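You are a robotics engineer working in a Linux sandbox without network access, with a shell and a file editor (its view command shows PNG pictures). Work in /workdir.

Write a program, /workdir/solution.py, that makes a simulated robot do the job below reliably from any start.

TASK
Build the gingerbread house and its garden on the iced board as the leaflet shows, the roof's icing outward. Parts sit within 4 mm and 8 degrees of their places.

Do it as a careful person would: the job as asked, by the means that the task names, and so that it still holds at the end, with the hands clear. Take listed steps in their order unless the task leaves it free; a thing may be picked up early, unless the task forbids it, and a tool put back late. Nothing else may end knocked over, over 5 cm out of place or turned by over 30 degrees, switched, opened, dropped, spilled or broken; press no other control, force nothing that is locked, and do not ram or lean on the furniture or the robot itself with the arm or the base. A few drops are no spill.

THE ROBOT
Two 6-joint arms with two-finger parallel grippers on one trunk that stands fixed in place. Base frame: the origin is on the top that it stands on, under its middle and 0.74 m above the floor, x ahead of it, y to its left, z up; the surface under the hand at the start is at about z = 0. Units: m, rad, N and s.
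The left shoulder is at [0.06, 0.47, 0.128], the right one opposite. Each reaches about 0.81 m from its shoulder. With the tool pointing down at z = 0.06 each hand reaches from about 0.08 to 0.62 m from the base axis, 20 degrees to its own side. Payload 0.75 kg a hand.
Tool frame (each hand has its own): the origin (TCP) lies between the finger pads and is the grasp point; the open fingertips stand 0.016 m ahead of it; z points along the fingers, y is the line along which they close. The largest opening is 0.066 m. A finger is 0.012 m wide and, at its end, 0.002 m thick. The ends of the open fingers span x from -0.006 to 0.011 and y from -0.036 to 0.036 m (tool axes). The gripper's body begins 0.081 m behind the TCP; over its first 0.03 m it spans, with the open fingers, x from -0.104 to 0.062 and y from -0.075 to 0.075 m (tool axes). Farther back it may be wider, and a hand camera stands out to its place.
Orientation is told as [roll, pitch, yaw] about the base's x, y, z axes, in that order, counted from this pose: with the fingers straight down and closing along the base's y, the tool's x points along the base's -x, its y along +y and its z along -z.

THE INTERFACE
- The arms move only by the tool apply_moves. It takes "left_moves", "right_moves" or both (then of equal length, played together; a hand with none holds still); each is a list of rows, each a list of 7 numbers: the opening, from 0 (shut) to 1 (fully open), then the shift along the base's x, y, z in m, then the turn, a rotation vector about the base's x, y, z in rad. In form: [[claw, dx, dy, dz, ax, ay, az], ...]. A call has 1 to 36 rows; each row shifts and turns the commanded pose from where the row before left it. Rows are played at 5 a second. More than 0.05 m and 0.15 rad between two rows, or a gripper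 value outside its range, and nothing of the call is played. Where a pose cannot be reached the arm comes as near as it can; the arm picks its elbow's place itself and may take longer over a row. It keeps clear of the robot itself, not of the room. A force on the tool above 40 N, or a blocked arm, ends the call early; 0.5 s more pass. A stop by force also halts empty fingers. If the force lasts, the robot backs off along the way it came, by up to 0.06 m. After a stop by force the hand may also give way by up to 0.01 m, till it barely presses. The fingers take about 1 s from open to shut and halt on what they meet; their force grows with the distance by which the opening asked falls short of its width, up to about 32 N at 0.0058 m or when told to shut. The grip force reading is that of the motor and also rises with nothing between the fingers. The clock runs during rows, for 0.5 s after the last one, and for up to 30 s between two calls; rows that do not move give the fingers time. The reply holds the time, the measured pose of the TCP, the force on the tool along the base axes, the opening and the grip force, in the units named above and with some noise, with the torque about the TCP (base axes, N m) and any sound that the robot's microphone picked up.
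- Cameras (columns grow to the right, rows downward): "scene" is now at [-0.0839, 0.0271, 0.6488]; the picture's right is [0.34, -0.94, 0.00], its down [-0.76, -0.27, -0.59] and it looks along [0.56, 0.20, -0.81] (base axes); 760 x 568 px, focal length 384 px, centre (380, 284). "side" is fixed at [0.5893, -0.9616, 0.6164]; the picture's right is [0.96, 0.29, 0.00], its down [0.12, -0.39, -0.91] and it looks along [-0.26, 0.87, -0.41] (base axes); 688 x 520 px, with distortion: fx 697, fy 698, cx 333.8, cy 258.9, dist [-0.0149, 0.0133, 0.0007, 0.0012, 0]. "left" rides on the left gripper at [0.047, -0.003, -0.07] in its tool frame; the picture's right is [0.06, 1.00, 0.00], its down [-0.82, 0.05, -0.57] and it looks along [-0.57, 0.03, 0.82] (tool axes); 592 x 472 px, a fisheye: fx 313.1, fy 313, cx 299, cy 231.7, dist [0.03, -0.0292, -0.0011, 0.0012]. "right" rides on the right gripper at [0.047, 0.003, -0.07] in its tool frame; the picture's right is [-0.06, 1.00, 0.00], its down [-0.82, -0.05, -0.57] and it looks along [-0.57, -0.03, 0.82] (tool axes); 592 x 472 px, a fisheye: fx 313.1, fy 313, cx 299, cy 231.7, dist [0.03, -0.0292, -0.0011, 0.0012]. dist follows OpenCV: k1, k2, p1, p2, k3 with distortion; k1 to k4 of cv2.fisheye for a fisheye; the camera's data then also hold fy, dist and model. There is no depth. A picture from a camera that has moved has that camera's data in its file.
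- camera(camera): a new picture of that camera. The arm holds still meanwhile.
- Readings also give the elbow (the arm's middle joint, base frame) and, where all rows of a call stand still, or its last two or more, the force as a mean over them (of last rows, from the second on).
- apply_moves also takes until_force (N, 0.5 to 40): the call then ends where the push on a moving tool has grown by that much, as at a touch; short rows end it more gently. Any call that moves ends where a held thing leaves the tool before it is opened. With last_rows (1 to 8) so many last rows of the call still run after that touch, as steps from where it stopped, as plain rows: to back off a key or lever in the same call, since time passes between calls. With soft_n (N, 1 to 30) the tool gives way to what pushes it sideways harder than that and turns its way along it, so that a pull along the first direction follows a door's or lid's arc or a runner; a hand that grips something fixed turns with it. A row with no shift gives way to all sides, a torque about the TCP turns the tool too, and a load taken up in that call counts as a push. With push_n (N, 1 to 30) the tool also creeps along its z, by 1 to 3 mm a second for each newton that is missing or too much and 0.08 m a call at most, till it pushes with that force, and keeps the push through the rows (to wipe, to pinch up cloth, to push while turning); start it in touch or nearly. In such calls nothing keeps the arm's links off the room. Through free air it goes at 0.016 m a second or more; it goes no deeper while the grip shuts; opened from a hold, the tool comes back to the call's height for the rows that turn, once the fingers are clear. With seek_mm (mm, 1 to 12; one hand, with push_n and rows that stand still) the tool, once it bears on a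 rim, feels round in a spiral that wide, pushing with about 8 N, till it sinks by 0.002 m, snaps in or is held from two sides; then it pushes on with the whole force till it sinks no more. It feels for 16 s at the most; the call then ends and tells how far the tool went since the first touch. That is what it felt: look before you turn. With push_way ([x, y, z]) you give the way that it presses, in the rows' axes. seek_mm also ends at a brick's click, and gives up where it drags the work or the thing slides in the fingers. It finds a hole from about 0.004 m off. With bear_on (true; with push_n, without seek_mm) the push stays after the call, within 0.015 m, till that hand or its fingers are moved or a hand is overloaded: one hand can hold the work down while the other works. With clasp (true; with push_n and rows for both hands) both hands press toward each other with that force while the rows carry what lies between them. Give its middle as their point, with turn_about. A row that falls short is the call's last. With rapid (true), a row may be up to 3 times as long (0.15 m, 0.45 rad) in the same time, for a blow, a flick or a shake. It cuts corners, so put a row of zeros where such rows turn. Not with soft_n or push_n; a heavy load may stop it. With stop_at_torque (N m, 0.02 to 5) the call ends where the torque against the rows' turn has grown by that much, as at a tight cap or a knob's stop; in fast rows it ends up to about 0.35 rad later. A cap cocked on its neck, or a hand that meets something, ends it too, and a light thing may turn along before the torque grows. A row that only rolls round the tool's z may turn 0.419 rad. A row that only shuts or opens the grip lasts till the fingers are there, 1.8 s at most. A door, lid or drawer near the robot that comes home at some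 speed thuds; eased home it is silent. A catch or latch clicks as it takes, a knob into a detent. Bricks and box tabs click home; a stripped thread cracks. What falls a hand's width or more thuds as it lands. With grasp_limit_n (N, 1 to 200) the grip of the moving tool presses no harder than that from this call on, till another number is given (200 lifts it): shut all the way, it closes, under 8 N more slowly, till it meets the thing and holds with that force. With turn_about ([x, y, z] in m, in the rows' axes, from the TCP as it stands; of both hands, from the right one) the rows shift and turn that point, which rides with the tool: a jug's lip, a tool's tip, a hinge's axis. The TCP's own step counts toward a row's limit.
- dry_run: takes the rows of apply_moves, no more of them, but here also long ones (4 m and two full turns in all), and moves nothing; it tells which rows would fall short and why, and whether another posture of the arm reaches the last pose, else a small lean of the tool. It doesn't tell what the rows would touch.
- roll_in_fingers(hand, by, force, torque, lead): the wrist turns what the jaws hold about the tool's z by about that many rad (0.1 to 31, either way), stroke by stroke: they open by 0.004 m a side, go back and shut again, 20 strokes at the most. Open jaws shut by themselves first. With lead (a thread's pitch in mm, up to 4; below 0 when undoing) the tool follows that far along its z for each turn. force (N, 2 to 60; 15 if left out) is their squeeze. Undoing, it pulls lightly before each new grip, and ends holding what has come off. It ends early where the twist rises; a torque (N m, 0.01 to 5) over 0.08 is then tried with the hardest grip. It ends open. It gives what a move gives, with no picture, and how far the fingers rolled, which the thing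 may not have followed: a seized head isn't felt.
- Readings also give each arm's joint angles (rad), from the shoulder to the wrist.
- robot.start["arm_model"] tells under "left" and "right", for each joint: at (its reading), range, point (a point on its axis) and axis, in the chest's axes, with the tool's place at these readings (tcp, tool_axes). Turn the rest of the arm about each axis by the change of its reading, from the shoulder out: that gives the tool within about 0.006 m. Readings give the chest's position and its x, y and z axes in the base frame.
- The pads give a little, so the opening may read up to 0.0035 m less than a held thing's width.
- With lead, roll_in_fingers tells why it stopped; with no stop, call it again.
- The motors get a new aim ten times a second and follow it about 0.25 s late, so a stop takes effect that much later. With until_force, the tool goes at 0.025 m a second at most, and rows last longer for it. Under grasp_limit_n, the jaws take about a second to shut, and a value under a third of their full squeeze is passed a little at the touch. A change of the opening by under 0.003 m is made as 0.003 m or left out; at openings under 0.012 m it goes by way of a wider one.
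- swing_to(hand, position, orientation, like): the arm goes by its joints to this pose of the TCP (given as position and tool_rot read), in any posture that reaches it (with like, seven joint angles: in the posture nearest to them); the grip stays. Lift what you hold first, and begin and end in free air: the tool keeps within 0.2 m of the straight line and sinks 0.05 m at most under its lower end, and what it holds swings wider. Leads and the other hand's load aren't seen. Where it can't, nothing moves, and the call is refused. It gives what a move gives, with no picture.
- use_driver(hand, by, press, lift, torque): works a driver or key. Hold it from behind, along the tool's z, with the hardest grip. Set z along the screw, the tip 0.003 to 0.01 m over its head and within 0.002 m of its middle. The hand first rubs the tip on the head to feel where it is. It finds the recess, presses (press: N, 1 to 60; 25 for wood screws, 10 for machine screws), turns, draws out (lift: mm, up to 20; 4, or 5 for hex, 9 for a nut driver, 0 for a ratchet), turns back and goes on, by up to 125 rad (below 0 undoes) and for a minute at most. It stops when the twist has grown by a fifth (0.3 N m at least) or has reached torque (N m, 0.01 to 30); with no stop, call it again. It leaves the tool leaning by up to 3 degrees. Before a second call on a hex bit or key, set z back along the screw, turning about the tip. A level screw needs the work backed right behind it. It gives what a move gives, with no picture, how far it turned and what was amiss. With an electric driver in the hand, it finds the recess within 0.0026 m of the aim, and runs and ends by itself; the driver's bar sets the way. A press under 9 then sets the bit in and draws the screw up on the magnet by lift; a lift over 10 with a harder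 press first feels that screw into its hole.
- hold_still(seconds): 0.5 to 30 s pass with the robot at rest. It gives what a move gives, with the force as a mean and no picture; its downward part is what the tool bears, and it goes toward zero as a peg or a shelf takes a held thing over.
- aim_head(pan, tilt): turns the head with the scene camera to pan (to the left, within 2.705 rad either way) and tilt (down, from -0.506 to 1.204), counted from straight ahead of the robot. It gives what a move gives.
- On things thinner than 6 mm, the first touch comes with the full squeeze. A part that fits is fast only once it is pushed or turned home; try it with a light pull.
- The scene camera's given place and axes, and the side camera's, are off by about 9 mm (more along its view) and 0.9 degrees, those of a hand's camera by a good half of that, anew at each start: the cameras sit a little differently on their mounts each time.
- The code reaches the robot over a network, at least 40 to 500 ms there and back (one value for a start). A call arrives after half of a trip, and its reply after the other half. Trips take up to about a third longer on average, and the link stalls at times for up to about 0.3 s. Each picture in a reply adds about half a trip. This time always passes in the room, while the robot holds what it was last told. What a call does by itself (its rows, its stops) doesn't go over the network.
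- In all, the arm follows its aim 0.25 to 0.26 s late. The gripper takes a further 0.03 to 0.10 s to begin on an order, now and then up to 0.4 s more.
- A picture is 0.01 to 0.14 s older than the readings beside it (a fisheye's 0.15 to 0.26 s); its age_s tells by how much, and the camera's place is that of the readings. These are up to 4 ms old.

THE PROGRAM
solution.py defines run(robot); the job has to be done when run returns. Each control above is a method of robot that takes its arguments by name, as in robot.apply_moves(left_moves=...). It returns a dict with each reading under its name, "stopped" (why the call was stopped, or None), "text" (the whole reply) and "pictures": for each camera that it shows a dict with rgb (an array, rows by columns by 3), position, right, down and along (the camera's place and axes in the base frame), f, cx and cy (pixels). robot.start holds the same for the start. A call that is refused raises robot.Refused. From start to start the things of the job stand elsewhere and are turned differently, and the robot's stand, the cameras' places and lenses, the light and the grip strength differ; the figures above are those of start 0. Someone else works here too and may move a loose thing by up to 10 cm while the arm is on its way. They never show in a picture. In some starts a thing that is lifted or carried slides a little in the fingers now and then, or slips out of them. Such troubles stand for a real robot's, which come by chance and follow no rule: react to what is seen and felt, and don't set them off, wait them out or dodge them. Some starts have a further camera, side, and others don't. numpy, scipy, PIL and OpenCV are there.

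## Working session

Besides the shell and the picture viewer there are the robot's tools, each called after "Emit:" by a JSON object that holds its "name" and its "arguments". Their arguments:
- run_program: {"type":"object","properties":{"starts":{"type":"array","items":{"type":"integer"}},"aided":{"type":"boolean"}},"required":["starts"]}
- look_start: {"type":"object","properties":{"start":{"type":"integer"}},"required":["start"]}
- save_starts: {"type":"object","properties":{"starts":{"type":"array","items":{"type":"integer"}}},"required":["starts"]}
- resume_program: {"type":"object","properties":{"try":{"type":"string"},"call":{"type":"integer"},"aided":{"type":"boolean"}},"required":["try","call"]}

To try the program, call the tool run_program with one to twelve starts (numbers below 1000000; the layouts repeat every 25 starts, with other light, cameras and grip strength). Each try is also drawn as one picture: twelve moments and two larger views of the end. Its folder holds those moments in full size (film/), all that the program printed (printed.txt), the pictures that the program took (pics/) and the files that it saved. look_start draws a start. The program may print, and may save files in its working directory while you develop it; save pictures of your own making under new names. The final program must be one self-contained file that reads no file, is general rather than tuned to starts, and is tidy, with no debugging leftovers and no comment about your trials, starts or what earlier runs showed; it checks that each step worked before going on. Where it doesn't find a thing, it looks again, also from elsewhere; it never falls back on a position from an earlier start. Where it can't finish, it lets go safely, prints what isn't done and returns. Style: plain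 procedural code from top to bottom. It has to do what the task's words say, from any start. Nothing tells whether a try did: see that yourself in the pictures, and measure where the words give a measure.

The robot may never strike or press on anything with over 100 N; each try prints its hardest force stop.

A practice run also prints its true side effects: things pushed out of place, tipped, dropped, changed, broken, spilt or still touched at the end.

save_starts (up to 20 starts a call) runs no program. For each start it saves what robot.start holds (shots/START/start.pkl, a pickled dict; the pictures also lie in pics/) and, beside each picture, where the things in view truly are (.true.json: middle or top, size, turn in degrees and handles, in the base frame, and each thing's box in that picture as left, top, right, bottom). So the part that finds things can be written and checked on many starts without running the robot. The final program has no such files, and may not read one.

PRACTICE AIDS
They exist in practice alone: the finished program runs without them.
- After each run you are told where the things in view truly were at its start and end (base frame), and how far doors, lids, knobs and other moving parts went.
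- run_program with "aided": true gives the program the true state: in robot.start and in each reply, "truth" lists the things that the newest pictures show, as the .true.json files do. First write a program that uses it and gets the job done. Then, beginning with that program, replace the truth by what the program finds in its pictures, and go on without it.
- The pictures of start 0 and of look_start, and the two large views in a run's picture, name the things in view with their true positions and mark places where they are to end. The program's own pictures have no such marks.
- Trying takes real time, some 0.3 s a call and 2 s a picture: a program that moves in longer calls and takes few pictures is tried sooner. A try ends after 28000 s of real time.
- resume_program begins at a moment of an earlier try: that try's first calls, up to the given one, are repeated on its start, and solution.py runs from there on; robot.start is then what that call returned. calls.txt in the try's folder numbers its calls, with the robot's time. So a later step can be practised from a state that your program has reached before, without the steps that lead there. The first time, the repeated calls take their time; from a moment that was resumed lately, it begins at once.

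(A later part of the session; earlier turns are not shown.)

```bash
cd /workdir && cat src/h_skills.py
```

```text
# ---------------------------------------------------------------- taking and setting parts

PLACED = spread(1.2, (2, 1, 1))                     # how a part may settle when it is let go
GENTLE, FULL = 10, 200                              # limits to a grip, in N
ASIDES = np.array([(0, 0), (0, 0), (1.5, 1.5), (-1.5, -1.5), (-1.5, 1.5), (1.5, -1.5)]) * MM


def off_goal(part):
    """How the middle of a part is shifted from its goal, along the board's axes, and by what angle it is turned."""
    middle = shift(z=part.shape.height / 2)
    goal, pose = part.goal @ middle, inv(where(world.board)) @ where(part) @ middle
    angles = [apart(goal, pose @ inv(middle) @ like @ middle)[1] for like in likenesses(part.shape)]
    if part.shape.round:
        along = goal[:3, 2] @ pose[:3, 2]
        angles = [np.arccos(min(abs(along) if part.shape is STICK else along, 1))]
    return pose[:3, 3] - goal[:3, 3], min(angles)


def is_seated(part):
    """Whether a part rests where it should, though a roof panel or the stick may be off along the ridge."""
    if part.on is not world.board or part.lost:
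        return False
    off, angle = off_goal(part)
    if part.shape in (ROOF, STICK):
        return norm(off[::2]) < 0.005 and abs(off[1]) < 0.014 and angle < 7 * DEG
    return norm(off) < 0.0035 and angle < 7 * DEG


def is_home(part):
    return is_seated(part) and (part.shape not in (ROOF, STICK) or abs(off_goal(part)[0][1]) < 0.0025)


def is_crossing(part):
    """Whether a part goes down into notches of others."""
    return part.entry > 0.01


def bears_others(part):
    return any(other.on is world.board and world.parts.index(part) in other.needs for other in world.parts)


def find_again(part):
    """Look for a part that wasn't where it should be: there once more, on its support if that has moved, and around."""
    if part.on:
        seen, support_seen = watch(nearest_arm(part), [part, part.on])
        if not support_seen:
            with suppress(Trouble):
                find_fixture(part.on, where(part.on)[:3, 3])
                seen, _ = watch(nearest_arm(part), [part, part.on])
        part.lost = not seen
    if part.lost and not bears_others(part):
        find_loose(part)
    if part.lost:
        raise Trouble("it can't be found")


def lose(part):
    """Note that a part has left the fingers; right over its first place or its goal, it may have fallen in."""
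    middle, part.lost = middle_of(part), True
    for support, place in filter(lambda seat: seat[0], (part.origin, (world.board, part.goal))):
        if norm((apply(where(support) @ place, part.shape.surface.mean(0)) - middle) * (1, 1, 0.1)) < 0.015:
            return put(part, support, place, IN_SLOT)
    put_out_of_sight(part)


def check_grip(arm, part):
    if not is_gripped(arm, part.grip):
        lose(part)
        raise Trouble("it slipped out of the fingers")


def grip_on(part):
    """The grip as it has turned out."""
    return Record(**{**vars(part.grip), "pose": inv(part.local)})


def is_gripped(arm, grip):
    return max(grip.width - 0.0055, 0.0006) < arm.gap < grip.width + 0.001


def close_on(arm, part, grip):
    """Shut the fingers on a part, which centres it and lays it flat against the pads."""
    ball = grip.width > 0.02
    off = to_vector(inv(where(arm) @ PINCH) @ where(part) @ grip.pose @ PINCH) * (1, 0, 1, ball, 1, ball)
    set_gap(arm, 0, 2)
    if not is_gripped(arm, grip):
        set_gap(arm, grip.gap)
        glide(arm, where(arm) @ grip.back)
        part.lost = part.on not in world.arms
        raise Trouble("the fingers missed it")
    part.grip = grip
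    local = PINCH @ from_vector(off) @ inv(grip.pose @ PINCH)
    sliding = spread((2.5, 0.15, 2.5), 3 if ball else (0.4, 3, 0.4))
    sliding = carried(inv(local) @ PINCH, sliding)
    put(part, arm, local, sliding / 2, sliding)


def come_to(arm, part, grip):
    """Bring the open fingers around a part, looking on the way."""
    things = [part.on] * (part.on in (world.board, world.rack, world.tray)) + [part]
    travel(arm, reach(arm, where(part) @ grip.pose @ grip.back), grip.gap)
    if not any(look(arm, *things)) and things[1:]:
        part.lost = True
        raise Trouble("it isn't where it was")
    settle(arm, where(part) @ grip.pose @ grip.back @ shift(z=0.008), 0.002)
    glide(arm, where(part) @ grip.pose)
    if (inv(where(part) @ grip.pose) @ where(arm))[2, 3] > -0.006:
        settle(arm, where(part) @ grip.pose, 0.0016, 2)
    look(arm, *things)
    if apart(where(arm), where(part) @ grip.pose)[0] > 0.0045:
        glide(arm, where(arm) @ grip.back)
        raise Trouble("the fingers didn't get around it")


def take(part, hold):
    """Make sure that a part is still there, grip it and lift it straight up."""
    arm, support = hold.arm, part.on
    part.tried.append(hold.grip)
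    part.local = part.local @ inv(where(part)) @ hold.pose
    if not watch(arm, [part, support] if support else [part])[0]:
        part.lost = True
        raise Trouble("it isn't where it was")
    come_to(arm, part, hold.grip)
    close_on(arm, part, hold.grip)
    if support:
        loosen(support, NUDGE / 16)
    lift(arm)
    check_grip(arm, part)


def lift(arm):
    """Raise a hand straight up, gently at first, by as much of 0.1 m as it can reach."""
    paths = [lines(arm, [shift(z=rise) @ where(arm)], 0.004) for rise in (0.1, 0.08, 0.06, 0.045, 0.03, 0.015)]
    if not any(paths):
        raise Trouble(f"the {arm.name} hand can't go up from there")
    path = next(filter(None, paths))
    follow(arm, path[:3] + path[::-4][::-1])


def back_off():
    """Take the hands out of tight places: straight up with a part, else back along the fingers."""
    for arm in sorted(world.arms, key=lambda arm: bool(load_of(arm))):
        if load_of(arm) and not is_gripped(arm, load_of(arm).grip):
            lose(load_of(arm))
        if room(arm, [arm.q], arm.gap, scenery_for(arm), held(arm))[0] < 0.01:
            lift(arm) if load_of(arm) else glide(arm, where(arm) @ shift(z=-BACK))


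def hand_over(part, handover):
    """Pass a part to the other hand; both grip gently while they share it, since two firm grips could snap it."""
    giver, taker = part.on, part.on.other
    travel(giver, handover.q)
    check_grip(giver, part)
    loosen(part, part.leeway / 2)
    if not watch(taker, [part], views=2)[0]:
        raise Trouble("it can't be seen in the hand")
    part.local, given = part.local @ handover.like, part.grip
    come_to(taker, part, handover.grip)
    try:
        for arm in world.arms:
            set_squeeze(arm, GENTLE)
        close_on(taker, part, handover.grip)
        set_gap(giver, given.gap)
    finally:
        for arm in (taker, giver):
            set_squeeze(arm, FULL)
    glide(giver, where(giver) @ given.back)
    travel(giver, giver.home)
    check_grip(taker, part)


def tool_for(part, pose):
    """The tool pose that holds a part at a pose on the board."""
    return where(world.board) @ pose @ inv(part.local)


def sunk(part, goal):
    """How far the highest corner of a held part's foot is above its goal."""
    foot = part.shape.surface[part.shape.surface[:, 2] < 1e-6]
    return apply(inv(where(world.board)) @ where(part), foot)[:, 2].max() - goal[2, 3]


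def line_up(arm, part, pose):
    """Hold a part at a pose just over its place, as the cameras of both hands see it."""
    settle(arm, tool_for(part, shift(z=0.006) @ pose), 0.001, 2)
    look(arm, world.board, part)
    settle(arm, tool_for(part, pose), 0.001, 1)
    look(arm.other, world.board, part)
    settle(arm, tool_for(part, pose), 0.0006)


def rocking(part, goal, cock, lean):
    """The poses by which a plate enters its slot: one corner of its foot first, which slides across the slot until
    it catches, then along it to its end."""
    foot = part.shape.outline[part.shape.outline[:, 1] == 0, 0].max()
    signs = np.sign([cock, lean, 1])
    corner = shift(*signs * (foot, part.shape.half, 0))
    return [goal @ shift(*signs * place * MM)
            @ corner @ turn("x", -leaning * lean) @ turn("y", cocking * cock) @ inv(corner)
            for place, cocking, leaning in (((-3, -2.3, 11), 1, 1), ((-3, -2.3, 5.5), 1, 1), ((-3, 2.3, 4.5), 1, 1),
                                            ((1, 0.5, 3), 1, 0.3), ((0.7, 0, 2), 0.1, 0))]


def ways_in(arm, part, goal):
    """The ways by which a part can go in, best first; each lists poses on the board from just over its place on.

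    A plate had better slide away from the shoulder, since that is where a hand gives way to when it presses."""
    if part.shape in (ROOF, STICK):
        return [[shift(z=0.004) @ goal]]
    if part.shape.round:
        return [[shift(z=part.entry + above) @ goal for above in (0.003, -0.005)]]
    if is_crossing(part):
        half = part.entry / 2
        hanging = np.linspace(part.entry - 0.007, half + 0.003, 3)
        return [[shift(z=height) @ goal for height in (part.entry + 0.003, *hanging, half - 0.008, half / 2 - 0.004)]]
    tree, ways = scenery([part, world.board]), []
    outward = unit(-apply(inv(where(world.board) @ goal), SHOULDER[arm.name])[:2])
    for share, cock, lean in product((1, 0.6, 0.25), (1, -1), (1, -1)):
        way = rocking(part, goal, 7 * DEG * share * cock, 8 * DEG * share * lean)
        hold = try_hold(arm, grip_on(part), where(world.board) @ way[1], 0.015, tree, -0.1)
        if hold:
            ways.append((hold.cost - 4 * share - outward @ (0.4 * cock, 2 * lean), way))
    return [way for _, way in sorted(ways, key=lambda each: each[0])] or [rocking(part, goal, 0.5 * DEG, 0.5 * DEG)]


def sink(arm, part, poses, touching):
    """Lower a held part through poses for as long as it follows."""
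    for pose in poses:
        glide(arm, tool_for(part, pose), step=0.005, touching=touching)
        if sunk(part, pose) > 0.0055:
            raise Trouble("it catches on the parts below")


def cross(arm, part, way):
    """Lower a part into the notches of those below; it hangs free half the way down, and must be in line there."""
    for _ in range(3):
        sink(arm, part, way[1:4], False)
        if norm((where(part) - where(world.board) @ way[3])[:2, 3]) < 0.0015:
            break
    sink(arm, part, way[4:], True)


def insert(arm, part, goal, way):
    """Lower a part into its slot, its hole or the notches of the parts below, and see that it went in."""
    if is_crossing(part):
        cross(arm, part, way)
    for pose in [goal] if is_crossing(part) else way[1:] + [goal]:
        glide(arm, tool_for(part, pose), step=0.004, touching=True)
    loosen(part, part.leeway / 2)
    look(arm.other, world.board, part)
    if 0.0015 < sunk(part, goal) < 0.0065 and not part.shape.round:
        glide(arm, shift(z=-sunk(part, goal)) @ tool_for(part, goal), touching=True)
    astray = apart(where(part), where(world.board) @ goal)[0] > (0.004 if part.shape.round else 0.006)
    if astray or sunk(part, goal) > 0.005:
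        raise Trouble("it didn't go in")


def lay_roof(arm, part, goal):
    """Stand a roof panel in its hooks, then let it sink on the inner finger, which is drawn out from under it."""
    glide(arm, tool_for(part, goal), step=0.002, touching=True)
    standing, tool = where(world.board) @ goal, where(arm)
    outward = -standing[:3, 1]
    opened = shift(*(0.003 * outward)) @ tool
    tip = apply(opened @ PINCH, (0, 0, 0.008)) - 0.0065 * outward
    edge = apply(where(world.board) @ part.goal @ steeper(5 * DEG), (apply(inv(standing), tip)[0], 0.003, 0.084))
    drawn = shift(*(edge - tip)) @ opened
    glide(arm, opened, opened, opened, openings=0.013, touching=True)
    glide(arm, drawn, drawn @ shift(z=-0.005), step=0.002, touching=True)


def is_inside_out(view, part):
    """Whether a view shows a roof panel's icing on the face that was taken for the plain one, or the reverse."""
    side = np.sign(apply(inv(where(part)), view.pose[:3, 3])[1])
    spots = pixels(view, apply(where(part), box(np.arange(-52, 53), [3 * side], np.arange(10, 75))))
    shown = in_frame(view, spots) & (sample(view.hidden, spots, 0) == 0)
    if is_edge_on(view, part) or shown.mean() < 0.5:
        return False
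    blue = np.log(sample(view.rgb[..., 2], spots[shown]) + 12)
    icing = np.mean(blue > np.quantile(blue, 0.25) + 0.5)
    return icing < 0.03 if side < 0 else icing > 0.2


def let_go(arm, part, pose):
    """Draw the open hand back from a part on the board, and look at how that rests."""
    put(part, world.board, pose, PLACED)
    glide(arm, where(arm) @ part.grip.back, step=0.007)
    seen = [look(each, world.board, part)[1] for each in (arm, arm.other)]
    if part.shape in (ROOF, STICK) or not all(seen) and not is_home(part):
        seen.append(watch(arm, [part, world.board])[0])
    part.lost = not any(seen)


def sight_swung(view, part):
    """Look for a held part that has swung far round in the fingers."""
    local = part.local
    for angle in (20, -20, 40, -40, 0):
        part.local = PINCH @ turn("y", angle * DEG) @ inv(PINCH) @ local
        if sight(view, part):
            return True
    return False


def show(part, coming):
    """Let the free hand see a held part and the board; where the house hides the part, raise it for that."""
    arm, board = part.on, world.board
    check_grip(arm, part)
    loosen(part, part.leeway / 2)
    seen, board_seen = watch(arm.other, [part, board], coming, 2)
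    if not seen:
        lift(arm)
        seen = watch(arm.other, [part, board], coming, 2)[0]
        if not seen and sight_swung(arm.other.view, part):
            raise Trouble("it has swung round in the fingers")
        travel(arm, coming[0])
        board_seen = watch(arm.other, [part, board], coming)[1]
    if not board_seen:
        find_fixture(board, where(board)[:3, 3])
    if not (seen and board_seen):
        raise Trouble("it can't be seen over its place")


def centre(arm, part, goal):
    """Hold a part that crosses others exactly in its place, so that it doesn't leave them leaning."""
    pose = shift(z=0.0015) @ goal
    settle(arm, tool_for(part, pose), 0.0008, 2)
    look(arm.other, world.board, part)
    settle(arm, tool_for(part, pose), 0.0008, 2)


def set_down(part, hold):
    """Carry a part over its place, line it up by both cameras, set it there and let go.

    If it has given trouble, it goes a little to one side or by another way."""
    arm, goal = hold.arm, inv(where(world.board)) @ hold.pose
    ways, aside = ways_in(arm, part, goal), ASIDES[part.troubles % len(ASIDES)] * (part.shape not in (ROOF, STICK))
    way = [goal @ shift(*aside) @ inv(goal) @ pose for pose in ways[part.troubles // 2 % len(ways)]]
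    tools = [tool_for(part, pose) for pose in (shift(z=part.entry + 0.02) @ goal, way[0], goal)]
    coming = [reach(arm, tool, hold.q) for tool in tools + [tools[2] @ hold.grip.back]]
    travel(arm, coming[0])
    show(part, coming)
    if part.shape is ROOF and is_inside_out(arm.other.view, part):
        put(part, arm, part.local @ FLIPS[1], part.leeway)
        raise Trouble("its icing faces inward")
    if not part.shape.round and apart(part.local, inv(hold.grip.pose))[1] > 8 * DEG:
        raise Trouble("it has turned in the fingers")
    line_up(arm, part, way[0])
    if part.shape is ROOF:
        lay_roof(arm, part, goal)
        return let_go(arm, part, part.goal)
    if part.shape is STICK:
        settle(arm, tool_for(part, goal), 0.0007, 2)
    else:
        insert(arm, part, goal, way)
    if is_crossing(part):
        centre(arm, part, goal)
    set_gap(arm, part.grip.gap)
    let_go(arm, part, part.goal if part.shape is STICK else goal)


def nudge(part):
    """Push a roof panel or the stick along the ridge to its place, by its end, with shut fingers."""
    board, off = world.board, off_goal(part)[0]
    way = -np.sign(off[1]) * np.array([0, 1.0, 0])
    half_length = 0.06 if part.shape is STICK else 0.062
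    end = apply(part.goal, (0, 0, part.shape.height / 2)) + off * (1, 0, 1) - way * half_length
    tips, tree, holds = finger(FINGER[:4], 0, 1), scenery(), []
    for arm, lean, roll in product(world.arms, range(35, 81, 15), range(0, 360, 45)):
        tool = from_axes(way, way * np.sin(lean * DEG) - UP * np.cos(lean * DEG), end) @ turn("z", roll * DEG)
        tool = tool @ shift(-PINCH_X, 0, -0.015)
        tool = shift(*(-way * ((apply(tool, np.r_[tips, tips * (1, -1, 1)]) - end) @ way).max())) @ tool
        before = shift(*(-way * (abs(off[1]) + 0.008))) @ tool
        grip = Record(pose=before, back=shift(z=-BACK), gap=0.0, cost=0.0, end=tool)
        holds.append(try_hold(arm, grip, where(board), 0, tree, 0.08))
    if not any(holds):
        raise Trouble("its end is out of reach")
    hold = min(filter(None, holds), key=lambda hold: hold.cost)
    arm, part.grip = hold.arm, hold.grip
    travel(arm, reach(arm, where(board) @ part.grip.pose @ part.grip.back), 0.0)
    look(arm, board, part)
    settle(arm, where(board) @ part.grip.pose, 0.001)
    glide(arm, where(board) @ part.grip.end, step=0.002, touching=True)
    settle(arm, where(board) @ part.grip.end, 0.001, 1)
    glide(arm, where(board) @ part.grip.pose)
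    let_go(arm, part, shift(*off / 2) @ part.goal)


def lay_aside(part):
    """Lower a held part onto a free spot of the table, if possible tilted as it is, and let go of it there."""
    arm, grip, tree, holds = part.on, grip_on(part), scenery([part], finished_house()), []
    for k in range(900):
        if k == 600 and holds:
            break
        pose = turn("z", RANDOM.uniform(-np.pi, np.pi)) @ (where(part) if k < 600 else DOWN @ part.local)
        points = np.vstack([apply(pose, part.shape.surface), apply(pose @ grip.pose, FINGER + 0.002 * UP)])
        spot = (*RANDOM.uniform((0.1, -0.25), (0.5, 0.4)) - pose[:2, 3], 0.001 - points[:, 2].min())
        free = min(tree.query(points[:-len(FINGER)] + spot)[0].min(), 0.04)
        hold = free > 0.012 and try_hold(arm, grip, shift(*spot) @ pose, 0.04, tree, 0.15)
        if hold:
            hold.cost -= 100 * free
            holds.append(hold)
    if not holds:
        raise Trouble("there is no free spot to lay it on")
    pose = min(holds, key=lambda hold: hold.cost).pose
    travel(arm, reach(arm, shift(z=0.04) @ pose @ grip.pose))
    glide(arm, pose @ grip.pose, step=0.005, touching=True)
    set_gap(arm, grip.gap)
    put(part, None, where(part), LYING)
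    glide(arm, where(arm) @ grip.back)
    part.lost = not look(arm, part)[0]
```

```bash
cd /workdir && cat src/z_main.py; cat t13.py t14.py
```

```text
# ---------------------------------------------------------------- the job

PATIENCE = 12                                       # how many troubles a part may give before it is left


def add_arm(hand):
    start = world.robot.start
    lens, reading = make_view(start["pictures"][hand]), joint_reading(start, hand)
    mount = inv(tool_reading(start, hand)) @ lens.pose
    joints = add_thing(hand + " joints", covariance=np.diag((np.array([1, 1, 1.5, 2.5, 2.5, 3]) * DEG) ** 2))
    home = inverse(hand, shift(0.3, 0.3 * np.sign(SHOULDER[hand][1]), 0.27) @ DOWN)
    arm = add_thing(hand, None, joints, np.eye(4), FLEX, reading=reading, offsets=np.zeros(6), sides=np.zeros(6),
                    gap=start[hand + "_finger_gap"], opening=WIDEST, mount=mount, lens=lens, home=home,
                    trail=[], refused=[])
    arm.camera, lens.arm = add_thing(hand + " camera", None, arm, mount, spread((3, 3, 6), 0.4)), arm
    start_afresh(arm)
    pose_arm(arm)
    return arm


def add_part(name, shape, on, local, goal, entry=0.008, needs=()):
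    """A part with its place in the rack or the tray, its goal on the board, how deep it goes in there, and the
    numbers of the parts that it rests on."""
    world.parts.append(add_thing(name, shape, on, local, IN_SLOT, origin=(on, local), goal=goal, entry=entry,
                                 needs=needs, lost=not on, tried=[], troubles=0))


def set_up(robot):
    vars(world).clear()
    vars(world).update(robot=robot, reply=robot.start, things=[], parts=[], covariance=np.zeros((0, 0)),
                       floor=0.17, side_wall=0.595)
    left, right = world.arms = [add_arm(hand) for hand in HANDS]
    left.other, right.other = right, left
    world.board, world.rack, world.tray = add_thing("board", BOARD), add_thing("rack", RACK), add_thing("tray", TRAY)
    rack, tray, across = world.rack, world.tray, turn("z", np.pi / 2)
    stand = [shift(0, -0.1 + 0.04 * k, 0.008) for k in range(6)]
    for k, side in enumerate((-1, 1)):
        add_part("side wall", WALL, rack, stand[k], shift(0.043 * side, 0.032, 0.008) @ across)
    add_part("door gable", DOOR_GABLE, rack, stand[4], shift(0, -0.011, 0.016), 0.072, (0, 1))
    add_part("window gable", WINDOW_GABLE, rack, stand[5], shift(0, 0.075, 0.016), 0.072, (0, 1))
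    for k, side in enumerate((-1, 1)):
        add_part("roof panel", ROOF, rack, stand[2 + k], shift(0, 0.032, 0.016) @ turn("z", side * np.pi / 2)
                 @ shift(0, -0.061, 0.0668) @ turn("x", -np.pi / 4) @ shift(y=-0.003), needs=(2, 3))
    add_part("candy stick", STICK, tray, shift(-0.06, -0.095, 0.03) @ turn("y", np.pi / 2),
             shift(0, 0.092, 0.15) @ turn("x", np.pi / 2), needs=(4, 5))
    for side in (-1, 1):
        add_part("lower tree half", LOWER_TREE, tray, shift(0.042 * side, 0, 0.0125), shift(0.107 * side, 0.02, 0.008))
    for k, side in enumerate((-1, 1)):
        add_part("pointed tree half", POINTED_TREE, tray, shift(0.042 * side, 0.045, 0.0125),
                 shift(0.107 * side, 0.02, 0.016) @ across, 0.05, (7 + k,))
    add_part("gingerbread man", MAN, tray, shift(-0.044, -0.045, 0.0125), shift(-0.058, -0.075, 0.008))
    add_part("fence", FENCE, tray, shift(0.036, -0.045, 0.0125), shift(0.058, -0.075, 0.008))
    for colour, x in HOLES.items():
        add_part(colour + " lollipop", LOLLIPOPS[colour], None, shift(0.3, 0, -1), shift(x * MM, -0.072, 0.008))
    world.first_covariance = world.covariance.copy()


def holds_on(part):
    """The holds by which a part can be taken, with room to spare if there are such; untried ones are preferred."""
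    holds = best_holds(part, [where(part)], 0.035, 0.08) or best_holds(part, [where(part)], 0.02, 0.02)
    if not holds and part.shape in RIMS:
        holds = best_holds(part, [where(part)], 0.035, 0.02, product(world.arms, rim_grips(part.shape)))
    if not holds:
        part.lost = True
        raise Trouble("it is out of reach")
    for hold in holds:
        hold.cost += 0.3 * part.tried.count(hold.grip) ** 2
    return sorted(holds, key=lambda hold: hold.cost)


def look_closely(part):
    loosen(part, part.leeway)
    part.lost = not watch(nearest_arm(part), [part, world.board], views=2)[0]


def mend(part):
    """Look closely at a part on the board that seems to sit wrongly; push it to its place or take it up again."""
    look_closely(part)
    if part.lost or is_home(part):
        return
    if is_seated(part):
        nudge(part)
    elif bears_others(part):
        raise Trouble("it sits wrongly under other parts")
    else:
        take(part, plan(part, holds_on(part), 0.1)[0])


def next_step(part):
    if part.lost:
        find_again(part)
    elif part.on in world.arms:
        _, end, handover = plan(part, [Record(arm=part.on, grip=grip_on(part), cost=0)], 0.02)
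        set_down(part, end) if end else hand_over(part, handover)
    elif part.on is world.board:
        mend(part)
    else:
        take(part, plan(part, holds_on(part), 0.1)[0])


def is_handy(part):
    """Whether a lollipop lies off the board, where it can still be taken when the house stands."""
    points = apply(inv(where(world.board)) @ where(part), part.shape.surface)
    if part.lost or part.on in world.arms or (abs(points[:, :2]) < (0.135, 0.1)).all(1).any():
        return False
    return bool(best_holds(part, [where(part)], 0.035, 0.08, more=finished_house()))


def next_step_aside(part):
    if part.lost:
        find_again(part)
    elif part.on in world.arms:
        lay_aside(part)
    else:
        take(part, holds_on(part)[0])


def attempt(part, step):
    """Do a step; if that goes wrong, say why and draw back."""
    searching = part.lost
    try:
        step(part)
        return True
    except (Trouble, world.robot.Refused) as trouble:
        print(f"{part.name}: {trouble}")
        part.troubles += 4 if searching else 1
    with suppress(Trouble, world.robot.Refused):
        back_off()
    if sum(each.troubles for each in world.parts) >= 3 * PATIENCE:
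        raise Trouble("too much has gone wrong")
    return False


def bring(part, step, is_there):
    """Take a part from wherever it is to where it should be, a step at a time, and don't keep it in the hand.

    A lollipop that gives trouble again and again is laid down and taken anew."""
    for _ in range(24):
        if is_there(part) or part.troubles >= PATIENCE:
            break
        if not attempt(part, step) and part.troubles % 4 == 0 and part.on in world.arms and is_lollipop(part):
            attempt(part, lay_aside)
    if part.on in world.arms:
        lay_aside(part)


def inspect():
    """See each part on the board once more, and from two more sides if it seems to sit wrongly."""
    unseen = [part for part in world.parts if part.on is world.board]
    while unseen:
        part = unseen.pop()
        arm = nearest_arm(part)
        part.lost = not watch(arm, [part, world.board])[0]
        unseen = [other for other in unseen if part.lost or is_edge_on(arm.view, other) or not sight(arm.view, other)]
    for part in world.parts:
        if part.on is world.board and not is_home(part):
            look_closely(part)


def build():
    for part in world.parts[-2:]:
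        bring(part, next_step_aside, is_handy)
    for _ in range(2):
        for part in world.parts:
            if all(is_seated(world.parts[k]) for k in part.needs):
                bring(part, next_step, is_home)
        inspect()
        if all(is_home(part) for part in world.parts):
            break


def run(robot):
    set_up(robot)
    try:
        survey()
        build()
    except (Trouble, robot.Refused) as trouble:
        print(f"Stopped: {trouble}")
    for arm in world.arms:
        with suppress(Trouble, robot.Refused):
            lay_aside(load_of(arm)) if load_of(arm) else back_off()
            travel(arm, arm.home, WIDEST)
    left_over = [part.name for part in world.parts if not is_home(part)]
    print("Not done: " + ", ".join(left_over) if left_over else "The house and its garden are built.")
from rp import *
restore('rp_033_start63510.pkl'); ps=dict(run_pics('runs/033_start63510'))
for k in range(3): p=world.parts[k]; put(p,world.board,p.goal,IN_SLOT)
part=world.parts[3]; spot=middle_of(part)[:2]; put_out_of_sight(part); part.lost=True
for c in (190,196,202):
    v=view_of(c,ps[c]); sight_fixtures(v)
    if spot_fallen(v,part,spot): break
for c in (186,188,192,194):
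    v=view_of(c,ps[c]); sight(v,world.board); sight(v,part); sight(v,world.parts[5])
part.lost=False
for a in world.arms: note_joints(a,a.home)
print(mm(inv(where(world.rack))@where(part)), mm(world.parts[5].local))
dump('/workdir/g63510.pkl')
from dv import *
restore('g63510.pkl'); part=world.parts[3]
src=open('src/e_motion.py').read(); src=src[src.index('def room(arm'):src.index('def held')].replace('def room(','def terms(').replace('return np.min([own','return np.array([own').replace('], 0).clip(max=0.03)','])')
exec(src)
tree=scenery([part]); rows=[]; print(len(grips_of(part.shape)), len(best_holds(part,[where(part)],.02,.02)))
for g in grips_of(part.shape):
  for like in likenesses(part.shape):
    arm=world.arms[0]; tool=where(part)@like@g.pose; qs=[reach(arm,t,None,-1) for t in (tool,tool@g.back,shift(z=.02)@tool)]
    if all(q is not None for q in qs) and tool[2,2]<.2:
        t=terms(arm,qs,g.gap,tree).min(1); lim=np.min([to_limits(q-arm.offsets) for q in qs],0)
        rows.append((min(lim.min()/30,t.min()),mm(like@g.pose@PINCH)[[0,2]],(tool[:3,2]*10),qs[0],'lim',round(lim.min(),2),lim.argmin(),is_caught(tool,g.gap,tree),'own/col/scen/fore/heel/ahead',t*1000))
rows.sort(key=lambda r:-r[0])
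for r in rows[:40:2]: print(*r[1:])
```

```bash
cd /workdir && cat src/e_motion.py
```

```text
# ---------------------------------------------------------------- keeping clear

MARGIN = 0.02                                       # room to keep on a way through free air
WIDEST = 0.066
BACK_WALL = 0.68
STAND = np.vstack([tube((0, 0, 0), (0, 0, 0.75), 0.055)]
                  + [tube((*place[:2], 0), (*place[:2], top), radius) for place in SHOULDER.values()
                     for top, radius in ((0.025, 0.11), (0.17, 0.07))])
OTHER_JOBS = box_surface((150, 600), (-600, -290), (0, 90), 15)


def to_limits(q):
    return np.minimum(q - JOINT_LOW, JOINT_HIGH - q)


def reach(arm, tool, near=None, spare=0.0):
    """The joint angles that bring a hand to a pose, with so much to spare before their limits, or None."""
    q = inverse(arm.name, tool @ inv(arm.local), near)
    return q if q is not None and to_limits(q - arm.offsets).min() > spare else None


def arm_surface(arm, q, gap):
    elbow, _, tool = links(arm.name, q)
    return np.vstack([apply(tool, hand_surface(round(gap / MM))[0]), tube(SHOULDER[arm.name], elbow[:3, 3], 0.06),
                      tube(apply(elbow, (0, 0, -0.04)), apply(elbow, (0, 0, FOREARM + 0.03)), 0.042)])


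def scenery(but=(), more=()):
    """A search tree over the surfaces of everything that a hand must keep clear of."""
    surfaces = [apply(where(thing), thing.shape.surface) for thing in solids(but)]
    return cKDTree(np.vstack([STAND, OTHER_JOBS, *surfaces, *more]), leafsize=32, balanced_tree=False)


def scenery_for(arm, coming=()):
    """The same with the other arm as it stands, and in the postures that it will come to."""
    postures = [q for q in (arm.other.q, *coming) if q is not None]
    return scenery([load_of(arm)], [arm_surface(arm.other, q, arm.other.gap) for q in postures])


def gap_to_link(points, a, b):
    link = (b - a)[:, None]
    along = np.clip(((points - a[:, None]) * link).sum(-1) / (link * link).sum(-1), 0, 1)
    return norm(points - a[:, None] - along[..., None] * link, axis=-1)


def room_at(points, tree, farthest):
    """How far points are from the scenery, the table, the room's walls and the space around the robot's neck."""
    x, y, z = np.moveaxis(points, -1, 0)
    return np.min([tree.query(points, distance_upper_bound=farthest)[0], z - world.floor, world.side_wall - y,
                   BACK_WALL - x, np.maximum(x, abs(y) - 0.2)], 0)


def room(arm, path, gap, tree, load=None):
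    """For each posture, how far the arm stays from all else; load is (shape, pose in the hand)."""
    local, needs = hand_surface(round(gap / MM))
    if load:
        cargo = apply(load[1], load[0].surface[::1 + len(load[0].surface) // 300])
        local, needs = np.vstack([local, cargo]), np.r_[needs, np.zeros(len(cargo))]
    elbows, wrists, tools = np.array([links(arm.name, q) for q in path]).transpose(1, 0, 2, 3)
    points = local @ tools[:, :3, :3].transpose(0, 2, 1) + tools[:, None, :3, 3]
    elbows, wrists = elbows[:, :3, 3], wrists[:, :3, 3]
    far = points[:, norm(local + WRIST_TO_TCP * UP, axis=1) > 0.1][:, ::3]
    own = np.minimum(gap_to_link(far, elbows, wrists) - 0.02,
                     gap_to_link(far, elbows, 0 * elbows + SHOULDER[arm.name]) - 0.06)
    forearm = wrists[:, None] + np.linspace(0, 1, 12)[:, None] * (elbows - wrists)[:, None]
    waist, shoulder, elbow = np.array(path)[:, :3].T
    heel = 0.3 * np.sin(shoulder) * np.sin(waist) + 0.05 * abs(np.cos(waist)) + 0.022 * abs(np.sin(waist))
    ahead = UPPER_ARM * np.sin(shoulder + UPPER_BEND) + FOREARM * np.sin(shoulder + elbow)
    column = np.maximum(norm(points[..., :2] - SHOULDER[arm.name][:2], axis=-1) - 0.114, points[..., 2] - 0.13)
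    return np.min([own.min(1), column.min(1), (room_at(points, tree, 0.04) - needs).min(1),
                   room_at(forearm, tree, 0.08).min(1) - 0.045, world.side_wall - SHOULDER[arm.name][1] - heel,
                   ahead - 0.08], 0).clip(max=0.03)


def held(arm):
    part = load_of(arm)
    return part and (part.shape, part.local)


def between(arm, a, b, step):
    """Postures from a to b, with no part of the hand going farther than step from one to the next."""
    lever = max(0.25, norm(forward(arm.name, a)[:3, 3] - SHOULDER[arm.name]))
    length = norm((b - a) * (lever, lever, 0.4, 0.2, 0.25, 0.15))
    return list(np.linspace(a, b, 2 + int(length / step))[1:])


def route(arm, goal, gap, margin=MARGIN):
    """The corners of a way through free air to a posture, or None; it may begin back along the way the arm came."""
    tree, load, ends = scenery_for(arm), held(arm), np.array([arm.q, goal])
    tight = room(arm, ends, gap, tree, load) - 0.002

    def is_free(a, b):
        path = np.array(between(arm, a, b, 0.015))
        needed = np.minimum((tight + 0.03 * norm(path[:, None] - ends, axis=2)).min(1), margin)
        return all((room(arm, path[k::4], gap, tree, load) >= needed[k::4]).all() for k in range(min(4, len(path))))

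    if is_free(*ends):
        return [goal]
    branches = [[[arm.q]], [[goal]]]
    for corner in arm.trail[::-1]:
        if is_free(branches[0][-1][-1], corner):
            branches[0].append(branches[0][-1] + [corner])
    for k in range(240):
        side = k % 2
        branch = branches[side][0 if k < 6 else RANDOM.integers(len(branches[side]))]
        if k < 6:
            corner = reach(arm, shift(z=0.05 * (1 + k // 2)) @ forward(arm.name, branch[-1]), branch[-1])
        else:
            toward = RANDOM.uniform(0, 0.6, 6) * (ends[1 - side] - branch[-1]) * RANDOM.integers(2)
            corner = branch[-1] + toward + RANDOM.normal((0, -0.25, 0, 0, 0.1, 0), 0.2) * RANDOM.uniform(0.2, 1.2)
            corner = np.clip(corner, JOINT_LOW + arm.offsets, JOINT_HIGH + arm.offsets)
        if corner is None or not is_free(branch[-1], corner):
            continue
        branches[side].append(branch + [corner])
        for facing in branches[1 - side][:-4:-1]:
            if is_free(corner, facing[-1]):
                way = branch + [corner] + facing[::-1]
                return (way[::-1] if side else way)[1:]
    return route(arm, goal, gap, 0.6 * MARGIN) if margin == MARGIN else None


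# ---------------------------------------------------------------- moving the arms
# Friction keeps each joint short of its command by a play, on whichever side it came from, and its weight adds
# a sag.  Commands are led by both, and both are learnt from the readings after each free move.

PLAY = np.array([2, 10, 6.5, 2, 2.5, 2.5]) / 1000
SAG = np.array([0, -13, -7.5, 0, 0, 0]) / 1000


def burden(q):
    """By what factor the arm's weight scales each joint's sag and play in a posture."""
    lever = UPPER_ARM * np.sin(q[1] + UPPER_BEND) + 0.75 * FOREARM * np.sin(q[1] + q[2])
    return np.array([1, max(lever / 0.275, 0.45), 1, 1, 1, 1])


def take_readings(reply):
    world.reply = reply
    for arm in world.arms:
        note_joints(arm, joint_reading(reply, arm.name))
        arm.gap = reply[arm.name + "_finger_gap"]


def start_afresh(arm):
    """Command an arm to where it was last read, and forget what was learnt of its sag and play."""
    position, rotation, angles = (world.reply[f"{arm.name}_{key}"] for key in ("position", "tool_rot", "joint angles"))
    with suppress(world.robot.Refused):
        world.robot.swing_to(hand=arm.name, position=position, orientation=rotation, like=angles)
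    arm.aim, arm.sent, arm.sag, arm.play = arm.reading, forward(arm.name, arm.reading), SAG, PLAY


def command(arm, aims, openings, **options):
    """Play joint commands and gaps as rows."""
    rows = []
    for arm.aim, arm.opening in zip(aims, openings):
        tool = forward(arm.name, arm.aim)
        step = np.r_[tool[:3, 3] - arm.sent[:3, 3], to_vector(tool @ inv(arm.sent))[3:]]
        count = 1 + int(max(norm(step[:3]) / 0.049, norm(step[3:]) / 0.149))
        step = np.round(step / count, 4)
        rows += [[float(np.clip(arm.opening / WIDEST, 0, 1)), *map(float, step)]] * count
        arm.sent[:3, 3] += count * step[:3]
        arm.sent[:3, :3] = from_vector(count * step)[:3, :3] @ arm.sent[:3, :3]
    for first in range(0, len(rows), 36):
        reply = world.robot.apply_moves(**{arm.name + "_moves": rows[first:first + 36]}, **options)
        take_readings(reply)
        if "out of reach" in reply["text"]:
            arm.refused.append(arm.q)
        elif not reply["stopped"]:
            continue
        start_afresh(arm)
        raise Trouble(f"the {arm.name} arm was stopped: {reply['stopped'] or 'out of reach'}")


def follow(arm, path, openings=None, rest=1, touching=False):
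    """Move along postures, one to a row."""
    openings = list(np.broadcast_to(arm.opening if openings is None else openings, len(path)))
    lead, last, aims = arm.aim - arm.reading, arm.q, []
    start, sides = arm.reading, np.zeros(6)
    for q in path:
        moves = abs(q - last) > 0.0006
        sides, last = np.where(moves, np.sign(q - last), sides), np.where(moves, q, last)
        lead = np.where(sides == 0, lead, (arm.sag + sides * arm.play) * burden(q))
        if not aims:
            aims.append(arm.reading + lead)
        aims.append(last - arm.offsets + lead)
    command(arm, aims + aims[-1:] * rest, openings[:1] + openings + openings[-1:] * rest)
    miss = np.where(sides == 0, 0, arm.aim - arm.reading - lead) / burden(arm.q)
    miss[3::2] -= (miss[3] - miss[5]) / 2 * np.cos(arm.q[4]) ** 2 * np.array([1, -1])     # opposite rolls cancel
    if abs(miss).max() > 0.2:
        start_afresh(arm)
        raise Trouble(f"the {arm.name} arm didn't follow")
    if not touching:
        turned = (sides * arm.sides < 0) & (norm(arm.reading - start) < 0.15)
        arm.play = np.clip(arm.play + turned * sides * miss / 4, 0.3 * PLAY, 1.6 * PLAY)
        arm.sag = np.clip(arm.sag + miss * np.where(turned, 0.75, 1), SAG - 0.035, SAG + 0.035)
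    arm.sides = np.where(sides == 0, arm.sides, sides)


def lines(arm, tools, step, start=None):
    """Postures along straight lines through tool poses, or None where they leave the arm's reach."""
    path = [arm.q if start is None else start]
    for tool in tools:
        begin = forward(arm.name, path[-1]) @ arm.local
        move = to_vector(inv(begin) @ tool)
        for share in np.linspace(0, 1, 2 + int(max(norm(move[:3]), 0.25 * norm(move[3:])) / step))[1:]:
            path.append(reach(arm, begin @ from_vector(share * move), path[-1], -0.06))
            if path[-1] is None:
                return None
    return path[1:]


def glide(arm, *tools, step=0.01, **options):
    """Move the hand in straight lines through tool poses."""
    path = lines(arm, tools, step)
    if path is None:
        raise Trouble(f"the {arm.name} hand can't get there in a straight line")
    follow(arm, path, **options)


def settle(arm, tool, within, tries=3):
    """Move the hand straight to a pose, and again till it rests near enough to it."""
    for _ in range(tries):
        distance, angle = apart(where(arm), tool)
        if max(distance, 0.08 * angle) < within:
            break
        glide(arm, tool)


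def set_gap(arm, gap, rows=3):
    command(arm, [arm.aim] * rows, [gap] * rows)


def set_squeeze(arm, newtons):
    command(arm, [arm.aim] * 2, [arm.opening] * 2, grasp_limit_n=newtons)


def travel(arm, goal, gap=None):
    """Go to a posture through free air; the other arm makes way if its hand is empty."""
    gap, other = arm.opening if gap is None else gap, arm.other
    if goal is None:
        raise NoWay(f"the {arm.name} hand can't reach that far")
    widest, load = max(gap, arm.gap), held(arm)
    points = arm_surface(arm, goal, widest)
    if load:
        points = np.vstack([points, apply(forward(arm.name, goal) @ load[1], load[0].surface)])
    movable = not load_of(other) and goal is not arm.home and norm(other.q - other.home) > 0.1
    crowded = movable and cKDTree(arm_surface(other, other.q, other.gap)).query(points)[0].min() < 0.05
    corners = None if crowded else route(arm, goal, widest)
    if corners is None and movable:
        travel(other, other.home)
        corners = route(arm, goal, widest)
    if corners is None:
        raise NoWay(f"there is no free way for the {arm.name} arm")
    path, arm.trail = [], [arm.q] + corners
    for a, b in zip(arm.trail, corners):
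        path += between(arm, a, b, 0.03 if load_of(arm) else 0.04)
        path.append(b)
    if len(path) > 5 and room(arm, [goal], gap, scenery_for(arm), held(arm))[0] < 0.028:
        follow(arm, path[:-3], gap)
        path = path[-3:]
    follow(arm, path, gap)
```

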